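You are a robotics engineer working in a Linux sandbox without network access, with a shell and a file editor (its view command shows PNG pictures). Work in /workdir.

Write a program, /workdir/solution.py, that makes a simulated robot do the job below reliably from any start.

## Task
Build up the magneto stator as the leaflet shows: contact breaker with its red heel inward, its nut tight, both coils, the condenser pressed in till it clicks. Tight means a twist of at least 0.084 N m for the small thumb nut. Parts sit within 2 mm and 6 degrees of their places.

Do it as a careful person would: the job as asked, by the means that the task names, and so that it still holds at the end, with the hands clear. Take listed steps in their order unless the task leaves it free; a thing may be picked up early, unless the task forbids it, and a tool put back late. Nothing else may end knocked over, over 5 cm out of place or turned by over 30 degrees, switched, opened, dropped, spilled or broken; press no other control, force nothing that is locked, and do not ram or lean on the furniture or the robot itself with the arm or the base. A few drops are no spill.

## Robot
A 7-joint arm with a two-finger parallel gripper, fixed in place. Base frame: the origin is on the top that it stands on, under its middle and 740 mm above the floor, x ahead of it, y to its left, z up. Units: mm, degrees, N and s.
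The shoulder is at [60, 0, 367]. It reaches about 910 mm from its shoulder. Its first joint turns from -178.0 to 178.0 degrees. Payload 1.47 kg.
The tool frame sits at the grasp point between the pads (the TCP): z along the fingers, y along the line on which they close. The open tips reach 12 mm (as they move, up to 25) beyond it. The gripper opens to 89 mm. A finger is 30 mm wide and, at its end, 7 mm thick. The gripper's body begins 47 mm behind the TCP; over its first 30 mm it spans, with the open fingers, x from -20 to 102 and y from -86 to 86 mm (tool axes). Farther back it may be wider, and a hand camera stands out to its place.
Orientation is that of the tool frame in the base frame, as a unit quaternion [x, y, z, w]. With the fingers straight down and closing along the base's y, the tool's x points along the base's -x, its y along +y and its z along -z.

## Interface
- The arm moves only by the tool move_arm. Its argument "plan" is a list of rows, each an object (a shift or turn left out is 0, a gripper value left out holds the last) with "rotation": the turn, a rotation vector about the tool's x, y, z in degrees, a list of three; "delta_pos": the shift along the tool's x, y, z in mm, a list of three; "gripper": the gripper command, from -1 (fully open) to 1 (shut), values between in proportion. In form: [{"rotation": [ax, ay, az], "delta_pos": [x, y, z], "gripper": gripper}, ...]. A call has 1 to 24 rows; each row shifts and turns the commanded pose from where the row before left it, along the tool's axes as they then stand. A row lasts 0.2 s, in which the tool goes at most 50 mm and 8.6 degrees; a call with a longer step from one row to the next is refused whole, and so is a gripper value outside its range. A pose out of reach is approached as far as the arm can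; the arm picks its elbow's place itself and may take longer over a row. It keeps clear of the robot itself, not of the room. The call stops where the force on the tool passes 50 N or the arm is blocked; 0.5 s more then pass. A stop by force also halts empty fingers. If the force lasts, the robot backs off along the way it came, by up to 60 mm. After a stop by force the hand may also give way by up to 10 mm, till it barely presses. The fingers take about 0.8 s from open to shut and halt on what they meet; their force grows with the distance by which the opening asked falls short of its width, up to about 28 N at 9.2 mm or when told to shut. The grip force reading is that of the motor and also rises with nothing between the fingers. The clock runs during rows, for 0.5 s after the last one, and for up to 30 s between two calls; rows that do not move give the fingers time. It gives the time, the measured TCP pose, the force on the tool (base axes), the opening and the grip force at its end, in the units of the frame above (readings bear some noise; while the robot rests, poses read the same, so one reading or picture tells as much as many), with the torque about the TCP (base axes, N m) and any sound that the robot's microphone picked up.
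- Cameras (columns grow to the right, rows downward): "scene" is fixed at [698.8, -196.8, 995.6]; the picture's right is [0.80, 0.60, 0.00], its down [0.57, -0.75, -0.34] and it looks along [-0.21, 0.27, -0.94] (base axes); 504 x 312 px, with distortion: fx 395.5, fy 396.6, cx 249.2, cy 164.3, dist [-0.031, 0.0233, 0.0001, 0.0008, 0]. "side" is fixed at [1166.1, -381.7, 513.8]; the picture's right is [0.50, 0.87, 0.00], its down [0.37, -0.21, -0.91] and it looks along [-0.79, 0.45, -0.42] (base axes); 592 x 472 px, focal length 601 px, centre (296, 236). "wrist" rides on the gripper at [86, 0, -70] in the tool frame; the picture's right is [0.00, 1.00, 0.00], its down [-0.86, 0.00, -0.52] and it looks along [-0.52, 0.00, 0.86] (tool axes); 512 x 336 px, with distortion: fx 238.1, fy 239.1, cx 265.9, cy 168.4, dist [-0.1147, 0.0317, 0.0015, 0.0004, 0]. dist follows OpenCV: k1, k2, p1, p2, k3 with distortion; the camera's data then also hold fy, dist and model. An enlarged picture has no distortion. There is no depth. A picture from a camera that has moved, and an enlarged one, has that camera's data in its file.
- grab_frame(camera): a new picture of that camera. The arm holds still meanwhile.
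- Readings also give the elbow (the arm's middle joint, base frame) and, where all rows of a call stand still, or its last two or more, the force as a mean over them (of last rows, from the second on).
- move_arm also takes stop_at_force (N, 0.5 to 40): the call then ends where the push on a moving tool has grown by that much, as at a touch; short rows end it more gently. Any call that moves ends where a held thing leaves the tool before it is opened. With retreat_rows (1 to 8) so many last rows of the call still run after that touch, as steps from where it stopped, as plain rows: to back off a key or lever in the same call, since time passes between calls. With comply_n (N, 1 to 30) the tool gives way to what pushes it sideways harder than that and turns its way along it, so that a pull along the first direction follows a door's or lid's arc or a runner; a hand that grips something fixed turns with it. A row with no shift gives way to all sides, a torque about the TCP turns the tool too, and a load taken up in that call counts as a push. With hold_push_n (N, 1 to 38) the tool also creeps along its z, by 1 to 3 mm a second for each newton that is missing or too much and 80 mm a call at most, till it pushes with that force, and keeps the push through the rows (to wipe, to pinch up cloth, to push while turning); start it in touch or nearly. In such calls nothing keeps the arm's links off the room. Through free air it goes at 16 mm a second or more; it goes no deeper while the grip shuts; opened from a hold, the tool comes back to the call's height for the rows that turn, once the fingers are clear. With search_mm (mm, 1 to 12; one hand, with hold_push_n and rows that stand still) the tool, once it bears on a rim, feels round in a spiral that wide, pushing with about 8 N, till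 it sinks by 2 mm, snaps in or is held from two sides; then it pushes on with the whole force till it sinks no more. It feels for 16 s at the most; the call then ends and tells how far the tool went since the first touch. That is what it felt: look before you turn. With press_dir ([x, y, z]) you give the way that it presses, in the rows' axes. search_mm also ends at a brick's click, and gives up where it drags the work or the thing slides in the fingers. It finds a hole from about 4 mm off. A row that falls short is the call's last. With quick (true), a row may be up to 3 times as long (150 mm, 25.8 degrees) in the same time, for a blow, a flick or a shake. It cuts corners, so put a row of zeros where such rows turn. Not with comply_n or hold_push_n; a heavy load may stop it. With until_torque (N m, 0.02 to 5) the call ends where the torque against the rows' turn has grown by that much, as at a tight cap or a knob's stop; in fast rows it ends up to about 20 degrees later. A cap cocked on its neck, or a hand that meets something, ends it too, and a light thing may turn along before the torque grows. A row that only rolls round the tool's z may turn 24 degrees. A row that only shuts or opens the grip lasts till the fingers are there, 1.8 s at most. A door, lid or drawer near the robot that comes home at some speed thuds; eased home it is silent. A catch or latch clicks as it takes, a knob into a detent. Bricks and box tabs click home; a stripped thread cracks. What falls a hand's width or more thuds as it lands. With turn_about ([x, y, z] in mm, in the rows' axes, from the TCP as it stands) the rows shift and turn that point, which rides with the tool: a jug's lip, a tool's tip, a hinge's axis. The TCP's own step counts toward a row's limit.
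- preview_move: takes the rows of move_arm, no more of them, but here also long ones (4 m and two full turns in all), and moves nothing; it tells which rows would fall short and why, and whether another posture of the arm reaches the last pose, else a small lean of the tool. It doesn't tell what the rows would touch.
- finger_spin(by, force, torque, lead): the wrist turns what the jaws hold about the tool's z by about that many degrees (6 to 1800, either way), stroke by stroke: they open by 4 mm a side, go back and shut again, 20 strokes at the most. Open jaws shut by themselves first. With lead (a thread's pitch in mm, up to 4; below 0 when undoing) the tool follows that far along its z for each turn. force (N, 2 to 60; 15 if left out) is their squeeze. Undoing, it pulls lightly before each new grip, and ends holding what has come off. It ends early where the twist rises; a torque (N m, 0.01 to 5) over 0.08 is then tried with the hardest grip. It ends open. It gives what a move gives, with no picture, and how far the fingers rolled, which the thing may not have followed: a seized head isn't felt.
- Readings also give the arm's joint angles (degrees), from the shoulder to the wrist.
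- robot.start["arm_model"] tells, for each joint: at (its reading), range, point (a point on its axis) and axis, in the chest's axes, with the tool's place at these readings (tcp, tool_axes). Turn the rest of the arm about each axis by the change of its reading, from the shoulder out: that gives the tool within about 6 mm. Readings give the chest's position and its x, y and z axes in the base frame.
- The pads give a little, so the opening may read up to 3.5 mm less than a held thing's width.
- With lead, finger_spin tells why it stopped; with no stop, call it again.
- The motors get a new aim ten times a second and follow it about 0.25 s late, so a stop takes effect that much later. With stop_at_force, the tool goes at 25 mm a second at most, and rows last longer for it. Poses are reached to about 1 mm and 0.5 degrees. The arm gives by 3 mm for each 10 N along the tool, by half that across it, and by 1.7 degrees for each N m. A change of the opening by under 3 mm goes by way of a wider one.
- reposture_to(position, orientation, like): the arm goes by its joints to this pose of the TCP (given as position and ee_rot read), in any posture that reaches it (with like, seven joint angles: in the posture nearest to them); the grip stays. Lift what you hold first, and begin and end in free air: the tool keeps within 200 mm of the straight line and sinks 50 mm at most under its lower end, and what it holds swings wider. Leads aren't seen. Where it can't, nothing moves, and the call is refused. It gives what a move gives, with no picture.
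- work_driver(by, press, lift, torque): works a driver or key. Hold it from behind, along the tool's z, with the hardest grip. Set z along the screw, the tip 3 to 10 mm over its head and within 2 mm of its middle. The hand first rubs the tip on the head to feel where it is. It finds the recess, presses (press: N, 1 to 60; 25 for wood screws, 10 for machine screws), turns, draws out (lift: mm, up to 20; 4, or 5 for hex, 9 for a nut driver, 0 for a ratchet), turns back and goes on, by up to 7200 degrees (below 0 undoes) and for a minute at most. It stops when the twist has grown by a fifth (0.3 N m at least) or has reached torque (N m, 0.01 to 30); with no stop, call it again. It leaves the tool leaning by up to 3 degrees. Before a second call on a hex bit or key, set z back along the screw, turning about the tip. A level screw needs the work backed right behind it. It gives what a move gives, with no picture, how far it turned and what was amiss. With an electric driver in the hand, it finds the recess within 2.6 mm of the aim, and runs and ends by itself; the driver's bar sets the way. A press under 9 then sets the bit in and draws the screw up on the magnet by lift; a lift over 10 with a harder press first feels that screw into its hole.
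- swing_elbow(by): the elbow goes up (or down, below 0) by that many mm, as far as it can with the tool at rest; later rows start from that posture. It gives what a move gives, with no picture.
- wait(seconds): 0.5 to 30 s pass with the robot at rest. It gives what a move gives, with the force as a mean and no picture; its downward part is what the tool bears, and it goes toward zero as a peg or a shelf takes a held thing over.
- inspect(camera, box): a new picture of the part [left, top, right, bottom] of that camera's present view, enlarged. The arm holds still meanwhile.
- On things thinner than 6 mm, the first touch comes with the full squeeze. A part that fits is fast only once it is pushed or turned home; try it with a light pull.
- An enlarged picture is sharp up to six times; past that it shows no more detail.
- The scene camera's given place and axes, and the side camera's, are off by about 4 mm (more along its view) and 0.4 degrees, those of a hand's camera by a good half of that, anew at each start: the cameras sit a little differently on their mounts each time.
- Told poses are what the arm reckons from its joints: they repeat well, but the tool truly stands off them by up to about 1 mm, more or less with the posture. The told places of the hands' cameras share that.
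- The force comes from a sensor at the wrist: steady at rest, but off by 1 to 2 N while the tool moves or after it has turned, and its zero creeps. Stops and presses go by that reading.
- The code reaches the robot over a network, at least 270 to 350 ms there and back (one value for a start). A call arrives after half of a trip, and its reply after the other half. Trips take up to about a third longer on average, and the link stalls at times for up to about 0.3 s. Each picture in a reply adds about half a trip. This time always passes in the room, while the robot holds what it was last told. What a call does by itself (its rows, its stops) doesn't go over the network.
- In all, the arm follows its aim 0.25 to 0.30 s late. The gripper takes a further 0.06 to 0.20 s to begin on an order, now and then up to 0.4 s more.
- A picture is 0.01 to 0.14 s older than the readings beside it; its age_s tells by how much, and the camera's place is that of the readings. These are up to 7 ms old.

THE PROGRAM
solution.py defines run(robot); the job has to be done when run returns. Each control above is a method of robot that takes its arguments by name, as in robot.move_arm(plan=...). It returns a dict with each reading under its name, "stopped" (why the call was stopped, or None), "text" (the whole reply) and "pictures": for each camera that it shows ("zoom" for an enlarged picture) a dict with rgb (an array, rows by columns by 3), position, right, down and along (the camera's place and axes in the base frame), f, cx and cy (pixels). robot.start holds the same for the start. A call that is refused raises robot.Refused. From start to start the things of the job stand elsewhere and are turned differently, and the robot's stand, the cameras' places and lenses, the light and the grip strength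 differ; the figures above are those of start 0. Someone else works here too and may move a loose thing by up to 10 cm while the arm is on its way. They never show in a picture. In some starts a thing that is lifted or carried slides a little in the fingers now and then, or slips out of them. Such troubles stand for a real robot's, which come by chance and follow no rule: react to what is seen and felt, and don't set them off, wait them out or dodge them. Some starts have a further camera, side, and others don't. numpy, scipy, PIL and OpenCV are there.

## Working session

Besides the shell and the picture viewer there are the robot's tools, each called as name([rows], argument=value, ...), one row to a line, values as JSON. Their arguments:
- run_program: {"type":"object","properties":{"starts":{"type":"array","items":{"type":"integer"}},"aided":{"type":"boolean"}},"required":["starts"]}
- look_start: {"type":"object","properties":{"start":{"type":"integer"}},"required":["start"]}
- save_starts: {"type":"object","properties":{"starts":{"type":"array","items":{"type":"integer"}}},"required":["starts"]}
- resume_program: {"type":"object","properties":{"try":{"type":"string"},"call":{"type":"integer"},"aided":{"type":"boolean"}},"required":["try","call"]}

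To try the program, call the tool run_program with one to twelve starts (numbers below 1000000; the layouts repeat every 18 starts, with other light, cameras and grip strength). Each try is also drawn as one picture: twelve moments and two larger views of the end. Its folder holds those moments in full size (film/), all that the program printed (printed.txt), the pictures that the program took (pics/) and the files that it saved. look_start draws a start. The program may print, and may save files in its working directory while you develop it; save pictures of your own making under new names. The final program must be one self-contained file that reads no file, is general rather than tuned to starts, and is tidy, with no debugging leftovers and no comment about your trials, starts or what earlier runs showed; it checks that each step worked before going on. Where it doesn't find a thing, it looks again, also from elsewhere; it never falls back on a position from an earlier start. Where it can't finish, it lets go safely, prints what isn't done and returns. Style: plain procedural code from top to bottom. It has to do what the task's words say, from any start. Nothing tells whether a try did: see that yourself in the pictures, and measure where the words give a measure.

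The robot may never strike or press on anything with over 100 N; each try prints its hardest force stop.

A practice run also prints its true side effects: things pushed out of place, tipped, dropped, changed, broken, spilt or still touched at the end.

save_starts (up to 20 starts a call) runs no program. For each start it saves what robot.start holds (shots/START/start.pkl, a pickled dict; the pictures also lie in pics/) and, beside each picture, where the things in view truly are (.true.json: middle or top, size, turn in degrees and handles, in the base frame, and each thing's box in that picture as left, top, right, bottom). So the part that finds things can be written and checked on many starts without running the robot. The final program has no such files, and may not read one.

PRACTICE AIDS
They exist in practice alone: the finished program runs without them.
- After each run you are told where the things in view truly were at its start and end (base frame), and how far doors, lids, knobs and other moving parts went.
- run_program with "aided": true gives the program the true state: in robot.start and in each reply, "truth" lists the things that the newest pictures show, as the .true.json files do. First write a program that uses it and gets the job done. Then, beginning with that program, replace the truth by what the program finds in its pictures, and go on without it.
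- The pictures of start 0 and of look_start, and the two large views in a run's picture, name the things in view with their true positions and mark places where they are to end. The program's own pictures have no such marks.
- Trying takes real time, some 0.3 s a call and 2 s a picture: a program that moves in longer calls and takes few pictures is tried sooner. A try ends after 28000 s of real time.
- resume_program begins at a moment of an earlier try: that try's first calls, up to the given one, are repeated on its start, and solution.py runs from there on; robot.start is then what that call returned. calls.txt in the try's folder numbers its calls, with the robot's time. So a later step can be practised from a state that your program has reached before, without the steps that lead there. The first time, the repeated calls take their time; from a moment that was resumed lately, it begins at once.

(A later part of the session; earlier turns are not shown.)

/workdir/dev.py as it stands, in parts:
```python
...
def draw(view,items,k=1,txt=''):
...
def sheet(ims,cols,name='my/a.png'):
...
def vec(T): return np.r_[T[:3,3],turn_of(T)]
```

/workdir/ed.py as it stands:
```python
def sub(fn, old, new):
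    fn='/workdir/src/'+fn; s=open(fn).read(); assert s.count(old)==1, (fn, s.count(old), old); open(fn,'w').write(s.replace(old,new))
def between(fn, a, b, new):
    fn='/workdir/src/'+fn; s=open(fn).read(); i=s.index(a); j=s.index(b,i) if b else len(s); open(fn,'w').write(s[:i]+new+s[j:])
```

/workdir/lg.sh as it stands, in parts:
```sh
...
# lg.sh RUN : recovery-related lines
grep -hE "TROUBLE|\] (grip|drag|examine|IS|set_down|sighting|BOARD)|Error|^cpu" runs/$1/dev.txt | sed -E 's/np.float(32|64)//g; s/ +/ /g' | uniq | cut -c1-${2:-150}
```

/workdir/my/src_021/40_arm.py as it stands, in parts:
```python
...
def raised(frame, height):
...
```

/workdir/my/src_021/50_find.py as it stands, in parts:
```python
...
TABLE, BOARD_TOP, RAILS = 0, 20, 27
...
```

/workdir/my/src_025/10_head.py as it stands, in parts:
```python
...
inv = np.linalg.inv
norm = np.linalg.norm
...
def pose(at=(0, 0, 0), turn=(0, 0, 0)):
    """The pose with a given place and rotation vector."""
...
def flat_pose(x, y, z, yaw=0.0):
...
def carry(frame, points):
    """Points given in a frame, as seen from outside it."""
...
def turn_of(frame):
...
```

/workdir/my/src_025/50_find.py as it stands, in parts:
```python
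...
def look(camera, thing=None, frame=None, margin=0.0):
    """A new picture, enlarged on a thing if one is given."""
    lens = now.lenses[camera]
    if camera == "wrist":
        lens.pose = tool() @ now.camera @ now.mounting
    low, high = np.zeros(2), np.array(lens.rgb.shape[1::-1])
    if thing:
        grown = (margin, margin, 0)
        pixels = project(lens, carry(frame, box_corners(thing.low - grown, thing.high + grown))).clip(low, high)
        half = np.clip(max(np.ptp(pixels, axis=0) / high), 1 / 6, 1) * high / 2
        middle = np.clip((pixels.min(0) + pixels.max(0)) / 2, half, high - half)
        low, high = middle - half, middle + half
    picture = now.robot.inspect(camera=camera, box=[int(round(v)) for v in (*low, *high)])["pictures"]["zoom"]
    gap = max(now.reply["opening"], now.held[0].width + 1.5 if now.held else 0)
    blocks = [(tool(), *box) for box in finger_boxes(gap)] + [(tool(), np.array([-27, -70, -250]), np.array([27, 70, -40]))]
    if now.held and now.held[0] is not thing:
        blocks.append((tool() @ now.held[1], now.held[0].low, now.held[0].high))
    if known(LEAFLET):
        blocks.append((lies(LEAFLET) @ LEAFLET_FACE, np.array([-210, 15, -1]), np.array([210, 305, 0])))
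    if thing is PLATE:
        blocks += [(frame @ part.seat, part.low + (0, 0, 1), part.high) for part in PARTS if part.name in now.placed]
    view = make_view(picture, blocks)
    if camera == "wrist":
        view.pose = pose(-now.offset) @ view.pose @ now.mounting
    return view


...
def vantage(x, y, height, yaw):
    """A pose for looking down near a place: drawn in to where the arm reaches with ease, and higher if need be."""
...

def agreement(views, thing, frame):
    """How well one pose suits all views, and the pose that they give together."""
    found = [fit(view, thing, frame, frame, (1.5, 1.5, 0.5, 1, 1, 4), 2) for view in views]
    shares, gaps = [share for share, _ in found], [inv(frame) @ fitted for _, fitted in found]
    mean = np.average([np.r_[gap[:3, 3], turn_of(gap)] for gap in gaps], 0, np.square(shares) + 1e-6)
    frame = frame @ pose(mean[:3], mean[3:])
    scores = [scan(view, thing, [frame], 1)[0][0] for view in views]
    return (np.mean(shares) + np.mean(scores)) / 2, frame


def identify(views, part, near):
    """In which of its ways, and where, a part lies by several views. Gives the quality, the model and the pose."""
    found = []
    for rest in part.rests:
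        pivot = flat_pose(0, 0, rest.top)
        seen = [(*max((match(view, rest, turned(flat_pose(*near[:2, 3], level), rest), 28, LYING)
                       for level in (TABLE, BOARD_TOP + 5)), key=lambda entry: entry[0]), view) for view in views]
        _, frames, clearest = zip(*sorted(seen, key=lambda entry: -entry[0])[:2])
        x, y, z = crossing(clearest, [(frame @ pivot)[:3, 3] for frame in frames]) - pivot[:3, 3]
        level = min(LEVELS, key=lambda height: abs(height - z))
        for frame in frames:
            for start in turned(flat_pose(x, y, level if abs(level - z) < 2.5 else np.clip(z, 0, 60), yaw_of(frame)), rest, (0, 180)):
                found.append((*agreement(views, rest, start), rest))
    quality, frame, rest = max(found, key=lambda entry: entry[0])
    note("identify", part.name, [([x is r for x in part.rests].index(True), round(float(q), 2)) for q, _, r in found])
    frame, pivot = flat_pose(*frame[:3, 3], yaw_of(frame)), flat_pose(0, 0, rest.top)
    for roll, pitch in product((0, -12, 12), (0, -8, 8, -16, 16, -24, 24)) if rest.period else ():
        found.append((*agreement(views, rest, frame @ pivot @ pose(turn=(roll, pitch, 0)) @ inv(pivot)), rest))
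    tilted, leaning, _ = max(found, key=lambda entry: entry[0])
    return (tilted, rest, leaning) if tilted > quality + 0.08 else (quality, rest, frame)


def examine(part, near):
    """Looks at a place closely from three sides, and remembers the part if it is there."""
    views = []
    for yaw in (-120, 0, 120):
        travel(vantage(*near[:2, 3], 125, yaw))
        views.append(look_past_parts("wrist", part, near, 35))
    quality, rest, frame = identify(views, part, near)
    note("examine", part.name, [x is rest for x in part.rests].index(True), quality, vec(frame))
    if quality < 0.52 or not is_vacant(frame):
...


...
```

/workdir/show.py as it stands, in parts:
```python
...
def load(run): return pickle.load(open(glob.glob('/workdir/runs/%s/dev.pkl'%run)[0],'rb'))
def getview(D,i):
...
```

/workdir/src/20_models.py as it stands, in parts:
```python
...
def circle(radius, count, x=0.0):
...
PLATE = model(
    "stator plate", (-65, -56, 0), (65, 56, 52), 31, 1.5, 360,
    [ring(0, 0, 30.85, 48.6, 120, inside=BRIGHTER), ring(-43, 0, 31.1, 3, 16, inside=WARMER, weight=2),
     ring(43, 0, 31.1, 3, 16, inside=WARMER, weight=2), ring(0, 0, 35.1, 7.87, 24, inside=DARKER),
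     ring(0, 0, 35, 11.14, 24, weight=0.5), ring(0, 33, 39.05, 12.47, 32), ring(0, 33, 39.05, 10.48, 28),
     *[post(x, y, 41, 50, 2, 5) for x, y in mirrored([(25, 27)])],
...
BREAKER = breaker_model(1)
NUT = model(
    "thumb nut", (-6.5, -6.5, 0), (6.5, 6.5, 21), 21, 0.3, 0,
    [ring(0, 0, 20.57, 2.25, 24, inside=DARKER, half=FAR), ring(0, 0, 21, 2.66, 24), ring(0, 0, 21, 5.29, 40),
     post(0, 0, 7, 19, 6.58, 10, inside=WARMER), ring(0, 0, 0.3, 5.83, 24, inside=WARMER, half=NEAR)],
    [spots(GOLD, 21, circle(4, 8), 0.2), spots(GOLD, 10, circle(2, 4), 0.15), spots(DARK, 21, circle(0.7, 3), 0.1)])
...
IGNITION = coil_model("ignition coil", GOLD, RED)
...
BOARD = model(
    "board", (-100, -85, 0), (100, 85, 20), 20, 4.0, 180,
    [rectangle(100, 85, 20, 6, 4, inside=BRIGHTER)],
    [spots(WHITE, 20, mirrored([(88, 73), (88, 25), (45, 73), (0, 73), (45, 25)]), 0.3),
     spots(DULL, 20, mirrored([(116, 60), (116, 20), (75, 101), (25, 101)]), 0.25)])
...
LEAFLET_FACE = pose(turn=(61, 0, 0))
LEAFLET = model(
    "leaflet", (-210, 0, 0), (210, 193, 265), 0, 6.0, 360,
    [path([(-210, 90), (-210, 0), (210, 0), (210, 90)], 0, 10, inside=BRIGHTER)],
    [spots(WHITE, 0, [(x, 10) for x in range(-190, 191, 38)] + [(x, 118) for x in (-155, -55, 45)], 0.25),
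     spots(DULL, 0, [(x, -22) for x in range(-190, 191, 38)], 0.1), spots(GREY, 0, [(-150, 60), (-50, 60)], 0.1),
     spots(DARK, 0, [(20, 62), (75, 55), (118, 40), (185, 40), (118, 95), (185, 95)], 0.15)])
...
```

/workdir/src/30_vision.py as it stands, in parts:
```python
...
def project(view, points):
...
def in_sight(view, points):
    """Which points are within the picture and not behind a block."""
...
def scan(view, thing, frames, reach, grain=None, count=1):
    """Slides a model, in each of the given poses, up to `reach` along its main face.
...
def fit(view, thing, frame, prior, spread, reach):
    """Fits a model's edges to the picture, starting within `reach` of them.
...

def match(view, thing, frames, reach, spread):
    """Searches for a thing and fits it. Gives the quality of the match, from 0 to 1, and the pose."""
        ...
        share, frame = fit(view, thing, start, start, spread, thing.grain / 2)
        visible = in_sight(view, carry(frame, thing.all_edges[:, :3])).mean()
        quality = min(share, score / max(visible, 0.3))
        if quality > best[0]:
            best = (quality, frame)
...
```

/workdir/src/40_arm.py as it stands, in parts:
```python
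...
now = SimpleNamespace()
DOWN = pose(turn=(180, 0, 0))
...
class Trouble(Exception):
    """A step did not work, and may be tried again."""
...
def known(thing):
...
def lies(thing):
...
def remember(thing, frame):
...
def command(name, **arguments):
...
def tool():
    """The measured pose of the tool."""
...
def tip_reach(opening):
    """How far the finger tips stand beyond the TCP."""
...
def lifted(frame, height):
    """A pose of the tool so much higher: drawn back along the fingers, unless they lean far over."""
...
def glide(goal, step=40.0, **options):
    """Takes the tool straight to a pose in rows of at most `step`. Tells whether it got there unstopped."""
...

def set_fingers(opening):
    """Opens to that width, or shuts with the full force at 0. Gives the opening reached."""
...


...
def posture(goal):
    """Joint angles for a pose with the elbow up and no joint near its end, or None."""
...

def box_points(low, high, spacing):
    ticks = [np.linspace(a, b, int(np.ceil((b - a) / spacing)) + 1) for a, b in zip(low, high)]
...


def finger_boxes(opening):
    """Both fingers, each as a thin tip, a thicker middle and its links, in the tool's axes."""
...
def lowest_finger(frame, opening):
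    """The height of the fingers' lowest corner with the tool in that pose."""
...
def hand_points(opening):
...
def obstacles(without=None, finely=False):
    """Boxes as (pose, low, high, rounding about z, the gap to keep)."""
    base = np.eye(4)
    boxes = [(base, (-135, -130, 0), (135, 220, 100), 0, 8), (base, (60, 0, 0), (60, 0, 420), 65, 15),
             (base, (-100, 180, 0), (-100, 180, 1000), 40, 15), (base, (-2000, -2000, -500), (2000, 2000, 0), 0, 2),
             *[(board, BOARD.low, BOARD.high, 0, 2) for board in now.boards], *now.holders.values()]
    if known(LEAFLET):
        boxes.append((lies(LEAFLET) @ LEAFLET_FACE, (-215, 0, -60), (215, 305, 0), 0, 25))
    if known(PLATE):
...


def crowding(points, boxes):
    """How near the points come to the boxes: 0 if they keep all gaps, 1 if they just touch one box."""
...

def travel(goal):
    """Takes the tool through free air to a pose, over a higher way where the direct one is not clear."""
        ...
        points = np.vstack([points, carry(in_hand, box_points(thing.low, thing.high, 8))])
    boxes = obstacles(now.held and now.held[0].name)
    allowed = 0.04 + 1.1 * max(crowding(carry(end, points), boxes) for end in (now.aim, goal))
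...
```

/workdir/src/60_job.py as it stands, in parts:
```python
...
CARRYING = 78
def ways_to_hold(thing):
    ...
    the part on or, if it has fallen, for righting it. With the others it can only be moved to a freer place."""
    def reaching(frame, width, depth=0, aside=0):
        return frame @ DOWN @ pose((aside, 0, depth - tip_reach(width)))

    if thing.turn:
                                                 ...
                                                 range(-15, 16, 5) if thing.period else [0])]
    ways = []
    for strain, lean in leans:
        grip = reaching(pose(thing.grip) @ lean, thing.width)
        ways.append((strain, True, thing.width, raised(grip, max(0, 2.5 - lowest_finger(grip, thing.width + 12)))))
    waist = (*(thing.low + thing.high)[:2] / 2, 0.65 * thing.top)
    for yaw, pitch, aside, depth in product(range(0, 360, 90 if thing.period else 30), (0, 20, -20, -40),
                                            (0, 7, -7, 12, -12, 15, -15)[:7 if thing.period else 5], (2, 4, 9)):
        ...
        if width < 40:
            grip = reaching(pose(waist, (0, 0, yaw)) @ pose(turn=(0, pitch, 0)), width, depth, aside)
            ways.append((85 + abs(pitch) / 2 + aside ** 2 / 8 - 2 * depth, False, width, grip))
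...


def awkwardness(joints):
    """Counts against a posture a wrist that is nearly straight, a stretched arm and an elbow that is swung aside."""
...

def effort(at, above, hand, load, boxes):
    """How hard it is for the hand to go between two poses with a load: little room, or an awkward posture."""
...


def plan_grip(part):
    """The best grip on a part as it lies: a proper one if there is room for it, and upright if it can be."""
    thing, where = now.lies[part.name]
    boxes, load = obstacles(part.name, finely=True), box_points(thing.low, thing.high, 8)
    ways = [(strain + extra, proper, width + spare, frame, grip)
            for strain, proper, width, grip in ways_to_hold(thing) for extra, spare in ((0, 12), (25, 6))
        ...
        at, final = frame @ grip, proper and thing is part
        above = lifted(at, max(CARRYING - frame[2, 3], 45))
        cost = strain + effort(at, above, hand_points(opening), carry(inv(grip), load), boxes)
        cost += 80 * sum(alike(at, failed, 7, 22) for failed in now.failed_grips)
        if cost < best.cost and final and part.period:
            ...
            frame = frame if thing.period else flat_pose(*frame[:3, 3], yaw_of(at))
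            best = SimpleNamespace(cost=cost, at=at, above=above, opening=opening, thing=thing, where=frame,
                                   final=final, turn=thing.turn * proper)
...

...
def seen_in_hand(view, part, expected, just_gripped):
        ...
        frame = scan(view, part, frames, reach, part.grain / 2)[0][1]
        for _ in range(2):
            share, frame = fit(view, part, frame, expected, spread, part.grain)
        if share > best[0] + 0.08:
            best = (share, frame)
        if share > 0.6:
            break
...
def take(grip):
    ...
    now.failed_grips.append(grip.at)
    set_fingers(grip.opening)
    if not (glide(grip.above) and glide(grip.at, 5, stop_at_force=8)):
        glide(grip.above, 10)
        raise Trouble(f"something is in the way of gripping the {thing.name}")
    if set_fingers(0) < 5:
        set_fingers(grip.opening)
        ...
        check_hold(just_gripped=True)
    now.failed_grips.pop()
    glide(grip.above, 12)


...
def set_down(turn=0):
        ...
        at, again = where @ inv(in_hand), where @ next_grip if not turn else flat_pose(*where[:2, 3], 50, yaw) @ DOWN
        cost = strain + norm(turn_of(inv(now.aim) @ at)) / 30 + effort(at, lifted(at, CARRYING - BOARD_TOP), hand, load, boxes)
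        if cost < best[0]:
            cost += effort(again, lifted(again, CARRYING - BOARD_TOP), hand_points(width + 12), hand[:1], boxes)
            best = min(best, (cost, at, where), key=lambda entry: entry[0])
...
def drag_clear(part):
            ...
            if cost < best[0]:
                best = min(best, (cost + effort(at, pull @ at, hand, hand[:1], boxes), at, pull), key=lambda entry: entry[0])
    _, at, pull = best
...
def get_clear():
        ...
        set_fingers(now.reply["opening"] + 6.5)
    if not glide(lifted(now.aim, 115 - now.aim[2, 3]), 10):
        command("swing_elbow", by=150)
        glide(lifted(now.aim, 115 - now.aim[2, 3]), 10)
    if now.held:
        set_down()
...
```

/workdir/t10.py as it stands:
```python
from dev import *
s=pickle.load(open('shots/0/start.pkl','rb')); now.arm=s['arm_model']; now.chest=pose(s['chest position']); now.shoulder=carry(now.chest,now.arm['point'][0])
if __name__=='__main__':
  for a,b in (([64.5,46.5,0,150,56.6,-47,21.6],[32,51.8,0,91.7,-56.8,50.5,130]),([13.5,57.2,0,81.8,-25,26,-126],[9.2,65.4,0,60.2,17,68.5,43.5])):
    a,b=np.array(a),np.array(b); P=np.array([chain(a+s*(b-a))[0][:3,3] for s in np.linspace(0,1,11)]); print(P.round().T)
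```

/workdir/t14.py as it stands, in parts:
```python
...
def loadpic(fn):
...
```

View /workdir/my/a.png

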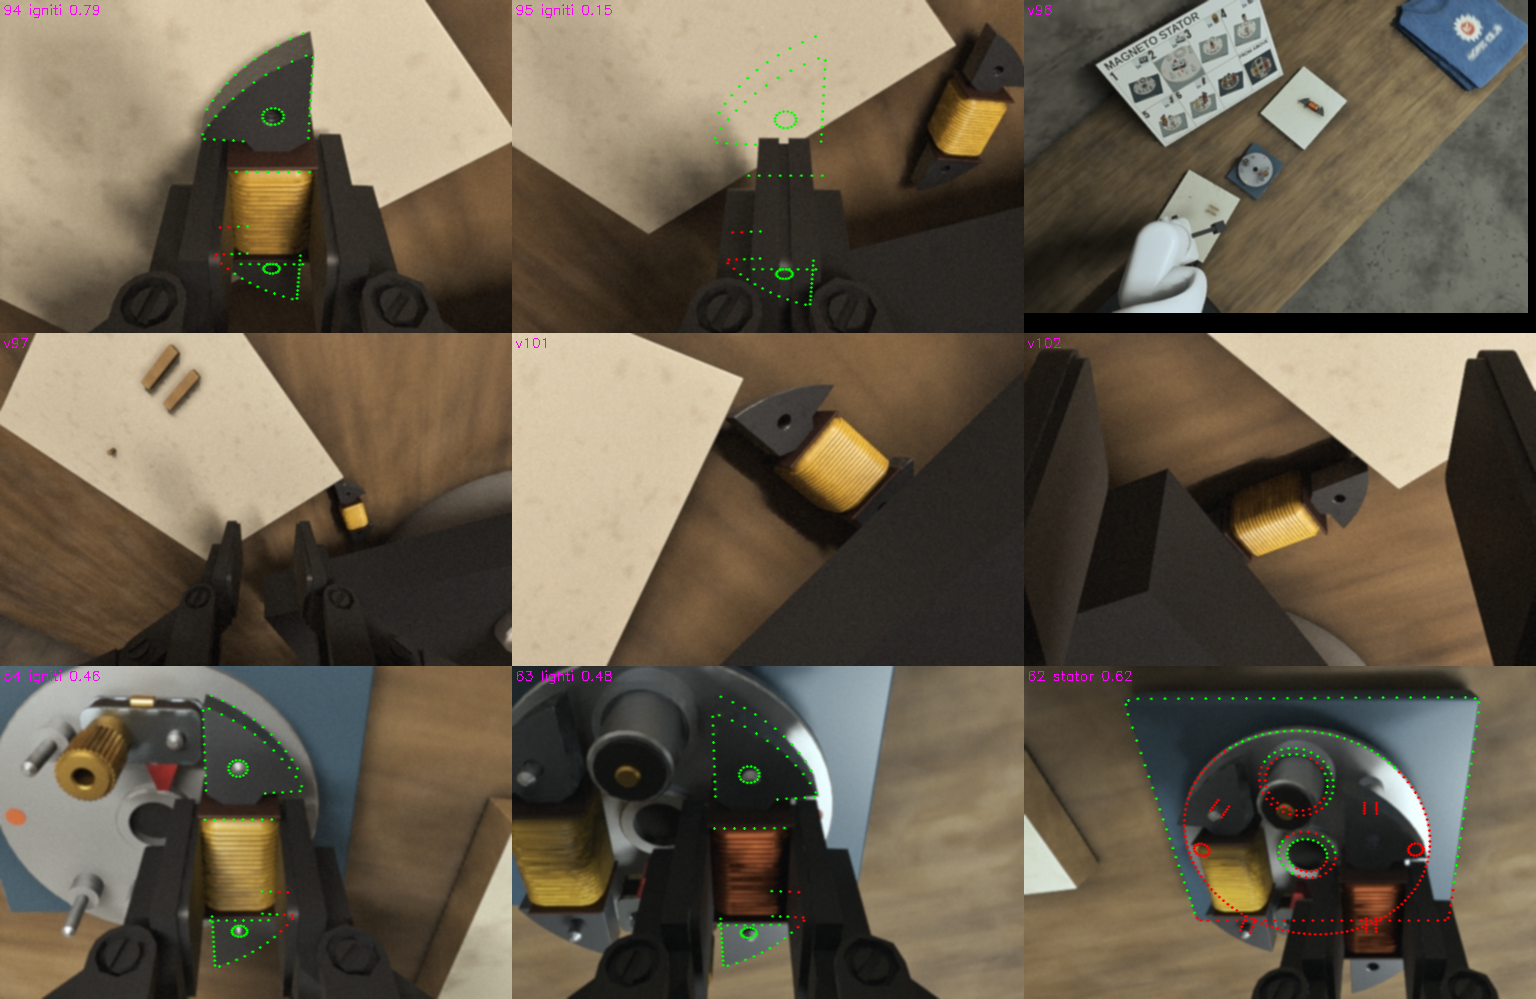

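```bash
cd /workdir && cat > st.py <<'E'
import glob,re,sys,collections,numpy as np
S=collections.defaultdict(list)
for f in sorted(sum((glob.glob('runs/%s_*/dev.txt'%r) for r in sys.argv[1:]),[])):
    L=[l for l in open(f) if l.startswith('[v')]
    for i,l in enumerate(L):
        m=re.match(r'\[v(\d+)\] (held|height|board|examine) (\w+)\D*?(?: \d)? (\d\.\d\d)',l)
        if m: S[m[2]+('-on' if ' ST ' in L[i-1] else ''),m[3]].append((float(m[4]),f[5:-8].replace('_start',':')+'v'+m[1]))
        m=re.match(r'\[v(\d+)\] spot (\w+)\D* (\d+) (\d\.\d\d)',l)
        if m: S['spot'+m[3],m[2]].append((float(m[4]),f[5:-8].replace('_start',':')+'v'+m[1]))
for k in sorted(S):
    v=sorted(S[k]); print(*k,len(v),'med',v[len(v)//2][0],' '.join('%.2f@%s'%x for x in v[:3] if x[0]<0.6))
E
python3 st.py 025; cat src/96_exp.py
```

```text
board condenser 12 med 0.74 0.58@025:59v5
board contact 16 med 0.77 0.36@025:65v7 0.43@025:63v5 0.52@025:65v9
board ignition 66 med 0.29 0.21@025:55v420 0.22@025:55v191 0.25@025:55v196
board lighting 12 med 0.76 0.57@025:56v5
board thumb 18 med 0.67 0.30@025:65v7 0.31@025:65v14 0.31@025:65v5
examine condenser 1 med 0.68 
examine ignition 6 med 0.42 0.40@025:55v363 0.41@025:55v103 0.41@025:55v216
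examine lighting 1 med 0.74 
examine thumb 5 med 0.77 
height condenser 12 med 0.81 
height contact 12 med 0.81 
height ignition 11 med 0.68 0.59@025:56v54 0.59@025:60v53
height lighting 11 med 0.7 0.50@025:59v82 0.57@025:63v72 0.58@025:54v73
height thumb 47 med 0.79 
held condenser 48 med 0.71 
held contact 48 med 0.8 
held ignition 50 med 0.8 0.14@025:55v95
held lighting 48 med 0.84 0.52@025:64v61 0.59@025:63v65
held thumb 50 med 0.7 0.58@025:64v23
held-on contact 12 med 0.7 
held-on ignition 12 med 0.7 0.45@025:59v54 0.51@025:64v52 0.59@025:58v52
held-on lighting 12 med 0.73 0.48@025:64v63 0.50@025:64v79
held-on thumb 12 med 0.72 
spot10 stator 1 med 0.86 
spot120 stator 8 med 0.56 0.23@025:55v65 0.51@025:55v36 0.52@025:55v51
spot22 ignition 7 med 0.75 0.51@025:58v9
spot22 lighting 5 med 0.76 0.10@025:61v36
spot22 thumb 17 med 0.78 0.51@025:59v11 0.52@025:59v9 0.58@025:64v9
spot25 condenser 17 med 0.78 0.14@025:62v36
spot25 contact 17 med 0.87 
spot25 ignition 16 med 0.76 
spot25 lighting 15 med 0.78 0.59@025:59v72
spot25 stator 12 med 0.86 
spot25 thumb 12 med 0.7 0.49@025:59v22 0.53@025:56v20 0.58@025:64v20
spot3 condenser 16 med 0.84 
spot3 contact 17 med 0.92 
spot3 ignition 16 med 0.76 
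spot3 lighting 15 med 0.81 
spot3 stator 60 med 0.77 0.55@025:59v68 0.55@025:63v69
spot3 thumb 12 med 0.75 0.59@025:59v23
spot6 stator 118 med 0.79 0.57@025:59v66 0.58@025:59v70

def _run(robot):
    vars(now).clear()
    s = robot.start
    now.robot, now.reply = robot, s
    now.arm = s.get("arm_model") or ARM; now.chest = pose(s["chest position"])
    now.shoulder = carry(now.chest, now.arm["point"][0])
    now.aim, now.held, now.lies, now.placed, now.done, now.clicked = tool(), None, {}, set(), set(), False
    home, hj = tool(), np.array(s['joint angles']); print(hj, vec(home))
    at = chain(np.array([9.19, 65.37, 0, 60.2, 17.11, 68.51, 43.55]))[0]
    def attempt(name, goal, j=None):
        j = posture(goal) if j is None else j
        try:
            swing(goal, j); print(name, 'ok', j.round(), np.round(now.reply['joint angles'])); swing(home, hj)
        except Trouble as e: print(name, 'refused', j.round())
    for yaw in (45, 90, 170): attempt('roll%d' % yaw, home @ flat_pose(0, 0, 0, yaw), hj + np.r_[0, 0, 0, 0, 0, 0, yaw])
    attempt('upright', flat_pose(670, 160, 110, yaw_of(home)) @ DOWN)
    j = posture(lifted(at, 58))
    for share in (0.25, 0.5, 0.75, 1):
        k = hj + share * (j - hj); attempt('share%.2f %s' % (share, chain(k)[0][:3, 3].round()), chain(k)[0], k)
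    k = j.copy(); k[6] = hj[6]; attempt('no roll', chain(k)[0], k)
    attempt('nearer', pose((-60, 0, 0)) @ lifted(at, 58))
    attempt('nearer high', pose((-60, 0, 80)) @ lifted(at, 58))
    attempt('aside', pose((0, -100, 0)) @ lifted(at, 58))
ARM = {'at': [-47.88, -10.9, 4.09, 137.68, 1.11, 53.3, 135.59], 'range': [[-175.0, 175.0], [-116.0, 118.0], [-175.0, 175.0], [-3.0, 181.0], [-175.0, 175.0], [-95.0, 178.0], [-175.0, 175.0]], 'point': [[60.0, 0.0, 0.0], [60.0, 0.0, 0.0], [22.9, 41.1, 287.8], [60.1, 5.5, 297.7], [290.0, -218.1, 154.5], [290.0, -218.1, 154.5], [344.2, -271.2, 57.4]], 'axis': [[0.0, 0.0, 1.0], [0.7418, 0.6706, 0.0], [-0.1268, 0.1402, 0.982], [0.6929, 0.7209, -0.0135], [0.5716, -0.5606, -0.5991], [0.7013, 0.7129, 0.002], [0.0001, 0.0026, -1.0]], 'slides': [False, False, False, False, False, False, False], 'tcp': [344.2, -270.8, -92.4], 'tool_axes': [[-1.0, 0.002, -0.0001], [0.002, 1.0, 0.0026], [0.0001, 0.0026, -1.0]]}
```

```bash
cd /workdir && cat > t17.py <<'E'
from show import *
from t14 import loadpic
def overlay(v,k=1,crop=None):
    im=draw(v,[],k,'')
    def poly(P,c):
        for u in (project(v,np.array(P,float))+.5)*k-.5:
            if abs(u).max()<5000: cv2.circle(im,tuple(int(x) for x in u),1,c,-1)
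    for z,c in ((100,(0,255,0)),(65,(0,0,255))):
        poly([(135,y,z) for y in range(-130,221,8)]+[(x,y,z) for x in range(-135,136,8) for y in (-130,220)],c)
    poly([(x,y,0) for x,y in circle(110,90)],(255,0,255))
    return im
D=load('025_start55')
ims=[overlay(loadpic('start0/pics/000_side.png'),2)[150:650,100:800],overlay(getview(D,97),1.4),overlay(getview(D,102),1.4),overlay(getview(D,98),1.4),overlay(getview(D,101),1.4),overlay(getview(D,103),1.4)]
sheet(ims,3)
E
python3 t17.py
```

```text
(no output)
```

View /workdir/my/a.png

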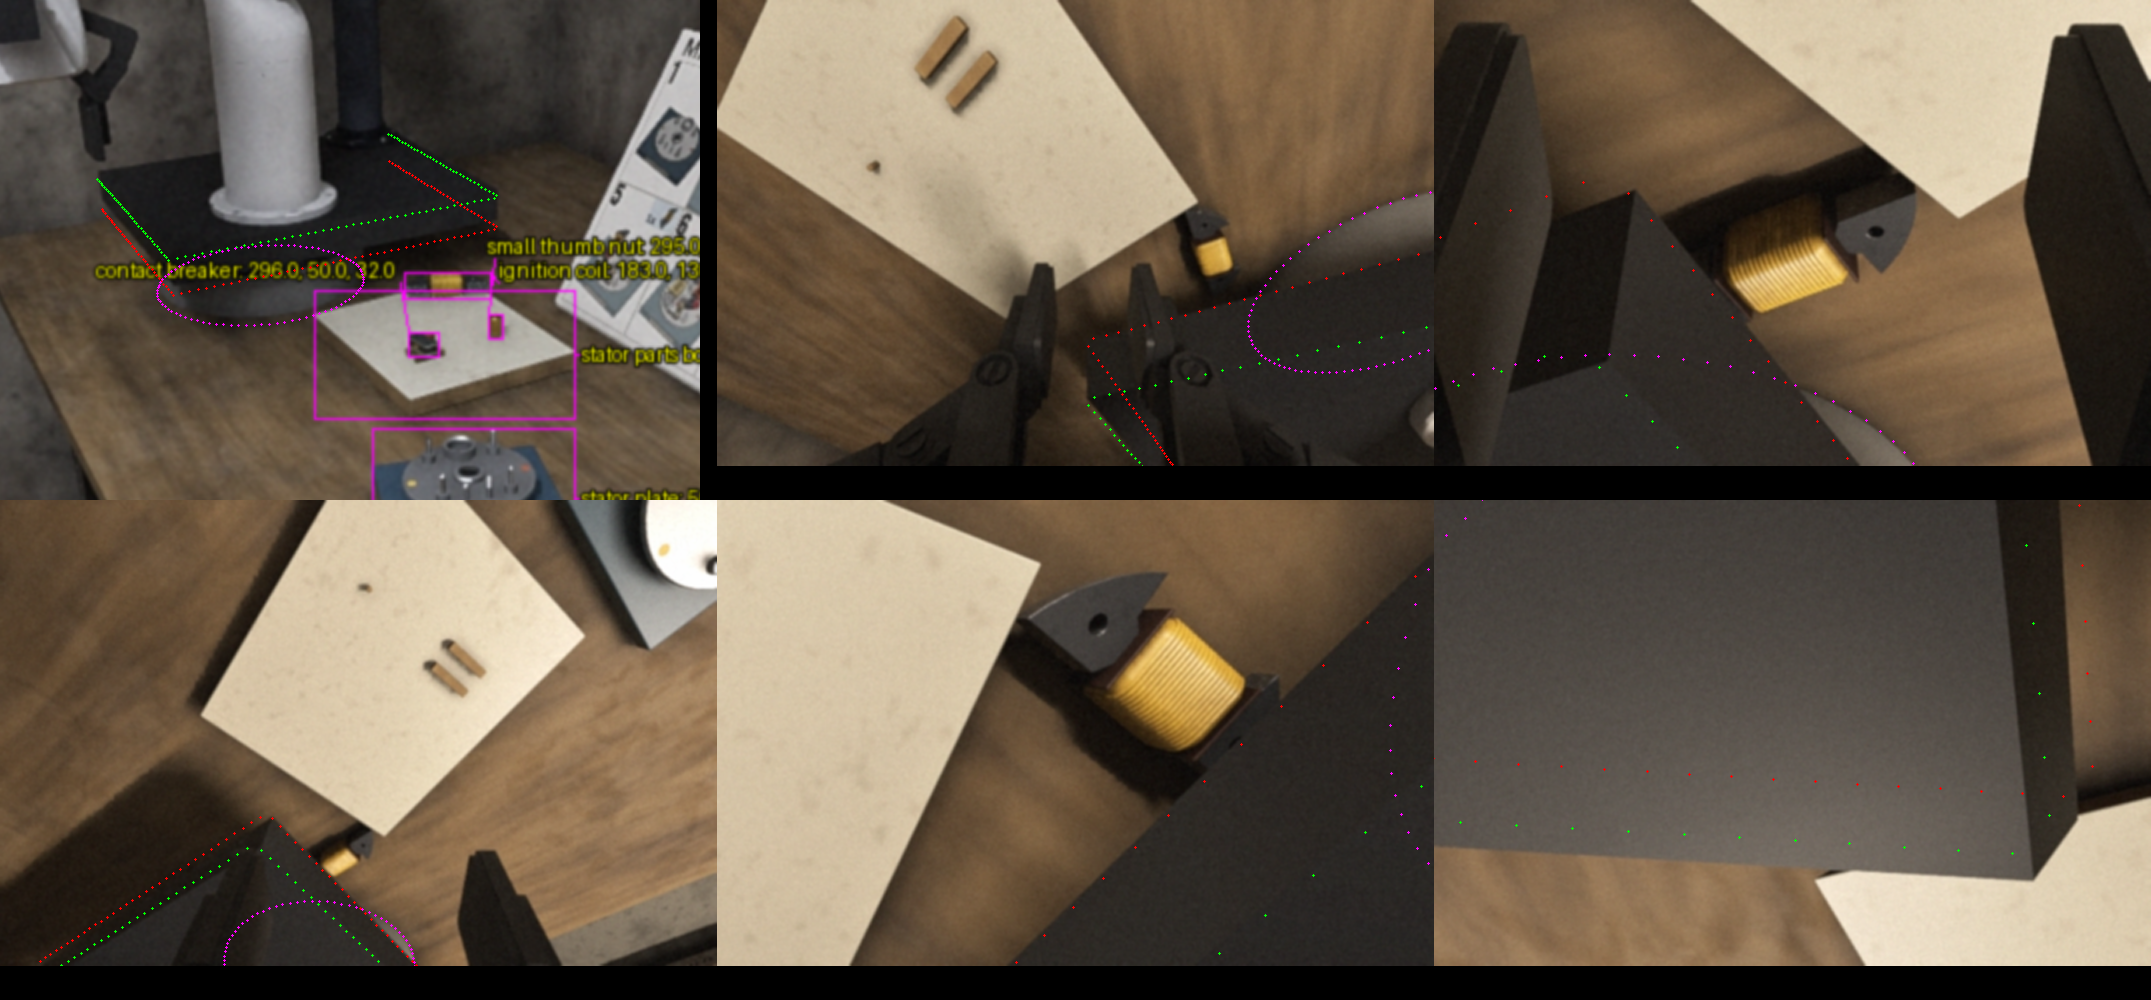

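```bash
cd /workdir && python3 - <<'E'
from ed import *
# the stand
sub('40_arm.py','''def box_points(low''','''# The robot's own stand as solids: its slab, its foot, the arm's column and a mast.
STAND = [((-135, -130, 65), (135, 220, 100), 0, 8), ((0, 0, 0), (0, 0, 65), 112, 5), ((60, 0, 65), (60, 0, 420), 65, 15),
         ((-100, 180, 65), (-100, 180, 1000), 40, 15)]
SLAB = (np.eye(4), *np.array(STAND[0][:2]))


def box_points(low''')
between('40_arm.py','''    base = np.eye(4)
    boxes = [(base''','    if known(LEAFLET):\n        boxes.append((lies(LEAFLET) @ LEAFLET_FACE, (-215','''    boxes = [(np.eye(4), *solid) for solid in (*STAND, ((-2000, -2000, -500), (2000, 2000, 0), 0, 2))]
    boxes += [(board, BOARD.low, BOARD.high, 0, 2) for board in now.boards] + list(now.holders.values())
''')
sub('50_find.py','''    blocks = [(tool(), *box) for box in finger_boxes(gap)] + [(tool(), np.array([-27, -70, -250]), np.array([27, 70, -40]))]
''','''    blocks = [SLAB] + [(tool(), *box) for box in (*finger_boxes(gap), np.array([(-27, -70, -250), (27, 70, -40)]))]
''')
sub('30_vision.py','''def match(view''','''def share_in_sight(view, thing, frame):
    return in_sight(view, carry(frame, thing.all_edges[:, :3])).mean()


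def match(view''')
sub('30_vision.py','''        visible = in_sight(view, carry(frame, thing.all_edges[:, :3])).mean()
        quality = min(share, score / max(visible, 0.3))
''','''        quality = min(share, score / max(share_in_sight(view, thing, frame), 0.3))
''')
between('50_find.py','def agreement(','def identify','''def agreement(views, thing, frame):
    """How well one pose suits all views, as far as they show it, and the pose that they give together."""
    found = [fit(view, thing, frame, frame, (1.5, 1.5, 0.5, 1, 1, 4), 2) for view in views]
    shown = np.array([share_in_sight(view, thing, frame) for view in views])
    shares, gaps = shown * [share for share, _ in found], [inv(frame) @ fitted for _, fitted in found]
    mean = np.average([np.r_[gap[:3, 3], turn_of(gap)] for gap in gaps], 0, shares ** 2 + 1e-6)
    frame = frame @ pose(mean[:3], mean[3:])
    scores = [scan(view, thing, [frame], 1)[0][0] for view in views]
    return (sum(shares) + sum(scores)) / 2 / max(sum(shown), 1.7), frame


''')
sub('50_find.py','''    for yaw in (-120, 0, 120):
        travel(vantage(*near[:2, 3], 125, yaw))
''','''    for yaw in (-120, 0, 120) if norm(near[:2, 3] - now.shoulder[:2]) > 230 else (-60, 0, 60):
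        travel(vantage(*near[:2, 3], 125, yaw))
''')
# ways out
sub('60_job.py','(0, 20, -20, -40),','(0, 20, -20, -40, -55),')
between('60_job.py','def effort(at, above','def plan_grip','''def way_up(at, height, points):
    """The poses by which the tool rises from `at`, with these points first drawn out from under the stand's slab."""
    low, high = np.array(SLAB[1:])[:, :2] + ((-12,), (12,))
    under = [point for point in carry(at, points) if point[2] < 65 and (low < point[:2]).all() and (point[:2] < high).all()]
    if not under:
        return [at, lifted(at, height)]
    least, most = np.min(under, 0), np.max(under, 0)
    out = pose(min((high[0] - least[0], 0, 0), (0, high[1] - least[1], 0), (0, low[1] - most[1], 0), key=norm))
    return [at, raised(at, 24), out @ raised(at, 24), out @ lifted(at, height)]


def effort(way, hand, load, boxes):
    """How hard it is for the hand to go along some poses with a load: little room, or an awkward posture."""
    cost = 75 * crowding(np.vstack([carry(frame, hand) for frame in way] + [carry(frame, load) for frame in way[1:]]), boxes)
    joints = posture(way[0]) if cost < 400 else None
    if joints is None:
        return np.inf
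    return cost + awkwardness(joints) + awkwardness(posture(way[-1])) + abs(joints[6] - now.reply["joint angles"][6]) / 90


''')
s=open('src/60_job.py').read()
s=s.replace('''    under = [point for point in carry(at, points) if point[2] < 65 and (low < point[:2]).all() and (point[:2] < high).all()]
    if not under:
        return [at, lifted(at, height)]
    least, most = np.min(under, 0), np.max(under, 0)
''','''    points = carry(at, points)
    under = points[(points[:, 2] < 65) & ((low < points[:, :2]) & (points[:, :2] < high)).all(1)]
    if not len(under):
        return [at, lifted(at, height)]
    least, most = under.min(0), under.max(0)
''')
open('src/60_job.py','w').write(s)
sub('60_job.py','''        above = lifted(at, max(CARRYING - frame[2, 3], 45))
        cost = strain + effort(at, above, hand_points(opening), carry(inv(grip), load), boxes)
''','''        hand, load = hand_points(opening), carry(inv(grip), body)
        way = way_up(at, max(CARRYING - frame[2, 3], 45), np.vstack([hand, load]))
        cost = strain + effort(way, hand, load, boxes)
''')
sub('60_job.py','boxes, load = obstacles(part.name, finely=True), box_points(thing.low, thing.high, 8)\n    ways','boxes, body = obstacles(part.name, finely=True), box_points(thing.low, thing.high, 8)\n    ways')
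sub('60_job.py','at=at, above=above, opening','at=at, above=way[-1], way=way, opening')
sub('60_job.py','''    if not (glide(grip.above) and glide(grip.at, 5, stop_at_force=8)):
        glide(grip.above, 10)
        raise Trouble(f"something is in the way of gripping the {thing.name}")
''','''    for count, frame in enumerate(grip.way[::-1], 1):
        if not glide(frame, 5, stop_at_force=8):
            follow(grip.way[1 - count:])
            raise Trouble(f"something is in the way of gripping the {thing.name}")
''')
sub('60_job.py','''        set_fingers(grip.opening)
        raise Trouble(f"the fingers have missed''','''        set_fingers(grip.opening)
        follow(grip.way[1:])
        raise Trouble(f"the fingers have missed''')
sub('60_job.py','''    now.failed_grips.pop()
    glide(grip.above, 12)
''','''    now.failed_grips.pop()
    follow(grip.way[1:])
''')
sub('60_job.py','effort(at, lifted(at, CARRYING - BOARD_TOP), hand, load, boxes)','effort([at, lifted(at, CARRYING - BOARD_TOP)], hand, load, boxes)')
sub('60_job.py','effort(again, lifted(again, CARRYING - BOARD_TOP), hand_points','effort([again, lifted(again, CARRYING - BOARD_TOP)], hand_points')
sub('60_job.py','effort(at, pull @ at, hand','effort([at, pull @ at], hand')
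E
grep -n "def take" -A24 src/60_job.py
```

```text
142:def take(grip):
143-    """Goes down from over a thing, grips it and lifts it."""
144-    thing = grip.thing
145-    if not alike(now.aim, grip.above, 10, 12):
146-        travel(grip.above)
147-    lose(thing, grip.where)
148-    now.failed_grips.append(grip.at)
149-    set_fingers(grip.opening)
150-    for count, frame in enumerate(grip.way[::-1], 1):
151-        if not glide(frame, 5, stop_at_force=8):
152-            follow(grip.way[1 - count:])
153-            raise Trouble(f"something is in the way of gripping the {thing.name}")
154-    if set_fingers(0) < 5:
155-        set_fingers(grip.opening)
156-        follow(grip.way[1:])
157-        raise Trouble(f"the fingers have missed the {thing.name}")
158-    now.held = (thing, inv(tool()) @ grip.where)
159-    if grip.final:
160-        check_hold(just_gripped=True)
161-    now.failed_grips.pop()
162-    follow(grip.way[1:])
163-
164-
165-def let_go():
166-    """Opens the fingers a little and lifts them clear."""
--
447:def take_bearings():
448-    glide(raised(now.aim, max(0, 340 - now.aim[2, 3])))
449-    survey([PLATE, LEAFLET, *PARTS])
450-    if not known(PLATE):
451-        raise Trouble("the stator plate is not to be seen")
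452-    travel(vantage(*lies(PLATE)[:2, 3], 340, -120))
453-    calibrate()
454-
455-
456-def run(robot):
457-    vars(now).clear()
458-    now.robot, now.reply, now.arm = robot, robot.start, robot.start["arm_model"]
459-    now.chest = pose(robot.start["chest position"])
460-    now.shoulder = carry(now.chest, now.arm["point"][0])
461-    now.aim, now.held, now.placed, now.done, now.clicked = tool(), None, set(), set(), False
462-    now.lies, now.lost_near, now.boards, now.holders, now.failed_grips = {}, {}, [], {}, []
463-    now.lenses = {camera: make_view(robot.start["pictures"][camera]) for camera in ("scene", "wrist")}
464-    now.camera, now.mounting, now.offset, now.calibrated = inv(tool()) @ now.lenses["wrist"].pose, np.eye(4), np.zeros(3), False
465-
466-    troubles = []
467-    while left_to_do() and len(troubles) < 16 and all(troubles.count(trouble) < 4 for trouble in troubles):
468-        try:
469-            if troubles:
470-                get_clear()
471-            if not now.calibrated:
```

```bash
cd /workdir && python3 - <<'E'
from ed import *
between('60_job.py','    for count, frame in enumerate(grip.way[::-1], 1):','    now.held = (thing, inv(tool()) @ grip.where)','''    if not (glide(grip.above) and follow(grip.way[-2::-1], 5, stop_at_force=8)):
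        raise Trouble(f"something is in the way of gripping the {thing.name}")
    if set_fingers(0) < 5:
        set_fingers(grip.opening)
        raise Trouble(f"the fingers have missed the {thing.name}")
''')
sub('60_job.py','follow(grip.way[1:])','follow(grip.way[1:], 12)')
sub('60_job.py','''    if not glide(lifted(now.aim, 115 - now.aim[2, 3]), 10):
        command("swing_elbow", by=150)
        glide(lifted(now.aim, 115 - now.aim[2, 3]), 10)
''','''    for _ in range(2):
        if follow(way_up(now.aim, 115 - now.aim[2, 3], moving_points())[1:], 10):
            break
        command("swing_elbow", by=150)
''')
s=open('src/60_job.py').read(); i=s.index('def way_up'); j=s.index('def effort'); open('src/60_job.py','w').write(s[:i]+s[j:])
sub('40_arm.py','def set_fingers(','''def follow(way, step, **options):
    return all(glide(frame, step, **options) for frame in way)


def set_fingers(''')
between('40_arm.py','def travel(goal)','    boxes = obstacles(now.held','''def moving_points():
    """Points of the hand and of what it holds, in the tool's axes."""
    points = hand_points(now.reply["opening"])
    if not now.held:
        return points
    thing, in_hand = now.held
    return np.vstack([points, carry(in_hand, box_points(thing.low, thing.high, 8))])


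def way_up(at, height, points):
    """The poses by which the tool rises from `at`. Points under the stand's slab are first drawn out, over the boards."""
    low, high = np.array(SLAB[1:])[:, :2] + ((-12,), (12,))
    points = carry(at, points)
    under = points[(points[:, 2] < 65) & ((low < points[:, :2]) & (points[:, :2] < high)).all(1)]
    if not len(under):
        return [at, lifted(at, height)]
    least, most = under.min(0), under.max(0)
    out = pose(min((high[0] - least[0], 0, 0), (0, high[1] - least[1], 0), (0, low[1] - most[1], 0), key=norm))
    afloat = raised(at, max(0, 24 - points[:, 2].min()))
    return [at, afloat, out @ afloat, out @ lifted(at, height)]


def travel(goal):
    """Takes the tool through free air to a pose, over a higher way where the direct one is not clear."""
    points = moving_points()
''')
E
cat > t18.py <<'E'
from t10 import *
import dev
from show import load,getview
dev.note=lambda *a:print(*a)
now.lies,now.placed,now.holders,now.failed_grips,now.held={},set(),{},[],None
now.reply={'joint angles':[0]*7,'opening':60}; remember(PLATE,flat_pose(453,218,0,8)); remember(LEAFLET,flat_pose(520,430,0,-10)); now.boards=[flat_pose(245,239,0,17),flat_pose(690,257,0,5)]
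D=load('025_start55'); V=[getview(D,i) for i in (101,102,103)]
for v in V: v.blocks.append(SLAB)
q,rest,T=identify(V,IGNITION,flat_pose(131,136,0)); print(q,vec(T))
for part,ri,at in ((IGNITION,0,T),(IGNITION,0,flat_pose(135,90,0,80)),(IGNITION,0,flat_pose(140,90,0,45)),(NUT,1,flat_pose(125,100,0,30)),(NUT,1,flat_pose(140,0,0,90)),(BREAKER,0,flat_pose(130,60,0,30)),(BREAKER,0,flat_pose(20,225,0,30)),(IGNITION,0,flat_pose(192,192,20,157))):
    now.lies[part.name]=(part.rests[ri],at); t=time.process_time(); g=plan_grip(part); print('   ',g.cost<999 and [f[:3,3].round() for f in g.way],'t %.1f'%(time.process_time()-t)); del now.lies[part.name]
E
python3 t18.py | sed -E 's/np.float(32|64)//g; s/array//g; s/ +/ /g'
```

```text
identify ignition coil [(0, 0.67), (0, 0.44), (0, 0.67), (0, 0.44), (1, 0.5), (1, 0.5), (1, 0.49), (1, 0.49), (2, 0.2), (2, 0.21), (2, 0.25), (2, 0.25)]
0.6661937939228207 [124.34 128. 0.05 0. 0. 2.64]
grip ignition coil 230.0988845412083 (55, False, 0, (38.0), ([ 10., 36., 15., 149., 14., 48., -171.]))
 [([137., 126., 27.]), ([137., 126., 51.]), ([203., 126., 51.]), ([203., 126., 105.])] t 1.9
grip ignition coil inf False
 False t 1.3
grip ignition coil inf False
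 False t 1.5
grip thumb nut 391.13033413521026 (58, False, 86, 25, ([ 21., 39., 15., 142., -3., 57., -169.]))
 [([141., 109., 28.]), ([141., 109., 52.]), ([182., 109., 52.]), ([182., 109., 106.])] t 1.5
grip thumb nut 166.71570244493304 (55, False, 0, (33.0), ([ -21., 35., 15., 151., -15., 51., -168.]))
 [([152., -0., 29.]), ([152., -0., 53.]), ([175., -0., 53.]), ([175., -0., 107.])] t 1.6
grip contact breaker inf False
 False t 2.0
grip contact breaker 272.03239911405205 (55, False, 0, (42.0), ([125., 44., -15., 124., 2., 68., 168.]))
 [([ 13., 237., 28.]), ([ 13., 237., 52.]), ([ 13., 270., 52.]), ([ 13., 270., 106.])] t 1.9
grip ignition coil 9.187945739836811 (4, True, 0, 32, ([ 68., 12., 0., 166., 69., 4., -158.]))
 [([194., 191., 51.]), ([197., 190., 109.])] t 0.1
```

```bash
cd /workdir && cat >> t18.py <<'E'
now.lies[IGNITION.name]=(IGNITION,T); g=plan_grip(IGNITION); print(vec(inv(T)@g.at))
for f in g.way:
    print([(k,round(c,2)) for k,b in enumerate(obstacles(IGNITION.name,True)) if (c:=crowding(carry(f,hand_points(g.opening)),[b]))>0],[(k,round(c,2)) for k,b in enumerate(obstacles(IGNITION.name,True)) if (c:=crowding(carry(f@inv(g.at)@T,box_points(IGNITION.low,IGNITION.high,8)),[b]))>0])
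E
python3 t18.py | tail -5 | sed -E 's/np.float(32|64)//g; s/array//g; s/ +/ /g'
```

```text
[ 12.96 -3. 27.05 -0. -125. -0. ]
[(4, (0.16))] [(4, (0.95))]
[(0, (1.32))] []
[] []
[] []
```

```bash
cd /workdir && python3 - <<'E'
from ed import *
sub('60_job.py','''    def reaching(frame, width, depth=0, aside=0):
        return frame @ DOWN @ pose((aside, 0, depth - tip_reach(width)))
''','''    def reaching(frame, width, depth=0):
        grip = frame @ DOWN @ pose((0, 0, depth - tip_reach(width)))
        return raised(grip, max(0, 2.5 - lowest_finger(grip, width + 12)))
''')
sub('60_job.py','''    ways = []
    for strain, lean in leans:
        grip = reaching(pose(thing.grip) @ lean, thing.width)
        ways.append((strain, True, thing.width, raised(grip, max(0, 2.5 - lowest_finger(grip, thing.width + 12)))))
''','''    ways = [(strain, True, thing.width, reaching(pose(thing.grip) @ lean, thing.width)) for strain, lean in leans]
''')
sub('60_job.py','reaching(pose(waist, (0, 0, yaw)) @ pose(turn=(0, pitch, 0)), width, depth, aside)','reaching(pose(waist, (0, 0, yaw)) @ pose((aside, 0, 0), (0, pitch, 0)), width, depth)')
E
python3 t18.py | sed -E 's/np.float(32|64)//g; s/array//g; s/ +/ /g' | tail -n +3;  python3 t11.py | sed -E 's/np.float(32|64)//g; s/array//g; s/ +/ /g' | grep grip
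```

```text
grip ignition coil 139.32884263372608 (55, False, 0, (38.0), ([ 9., 36., 15., 147., 13., 50., -170.]))
 [([150., 126., 28.]), ([150., 126., 52.]), ([216., 126., 52.]), ([216., 126., 106.])] t 2.1
grip ignition coil inf False
 False t 1.3
grip ignition coil 314.1388631886857 (55, False, 0, (32.0), ([ 27., 38., 15., 140., -12., 59., -170.]))
 [([166., 112., 28.]), ([166., 112., 52.]), ([210., 112., 52.]), ([210., 112., 106.])] t 1.4
grip thumb nut 228.42138307027304 (55, False, 0, (25.0), ([ 21., 38., 15., 142., -3., 56., -169.]))
 [([154., 117., 29.]), ([154., 117., 53.]), ([189., 117., 53.]), ([189., 117., 107.])] t 1.6
grip thumb nut 113.66854074661958 (55, False, 0, (33.0), ([ -20., 36., 15., 150., -15., 52., -168.]))
 [([160., -0., 29.]), ([160., -0., 53.]), ([175., -0., 53.]), ([175., -0., 107.])] t 0.7
grip contact breaker 217.74840330113955 (55, False, 0, (36.5), ([ 15., 37., 15., 146., -9., 55., -169.]))
 [([157., 80., 29.]), ([157., 80., 53.]), ([195., 80., 53.]), ([195., 80., 107.])] t 2.2
grip contact breaker 135.8108705941843 (55, False, 0, (42.0), ([126., 46., -15., 120., 2., 70., 168.]))
 [([ 6., 250., 28.]), ([ 6., 250., 52.]), ([ 6., 272., 52.]), ([ 6., 272., 106.])] t 1.8
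grip ignition coil 9.187945739836811 (4, True, 0, 32, ([ 68., 12., 0., 166., 69., 4., -158.]))
 [([194., 191., 51.]), ([197., 190., 109.])] t 0.1
grip ignition coil 139.32884263372608 (55, False, 0, (38.0), ([ 9., 36., 15., 147., 13., 50., -170.]))
[ 25.62 -3. 28.41 -0. -125. -0. ]
[(5, (0.0))] [(4, (0.95))]
[(0, (0.22))] []
[] []
[] []
grip condenser inf False
grip thumb nut 132.07045012282535 (0, False, 0, (27.0), ([ 30., 31., 0., 136., 0., 13., 129.]))
grip contact breaker 187.52845642944752 (40, False, 0, (41.9), ([ 66., 48., 0., 150., 56., -48., 24.]))
```

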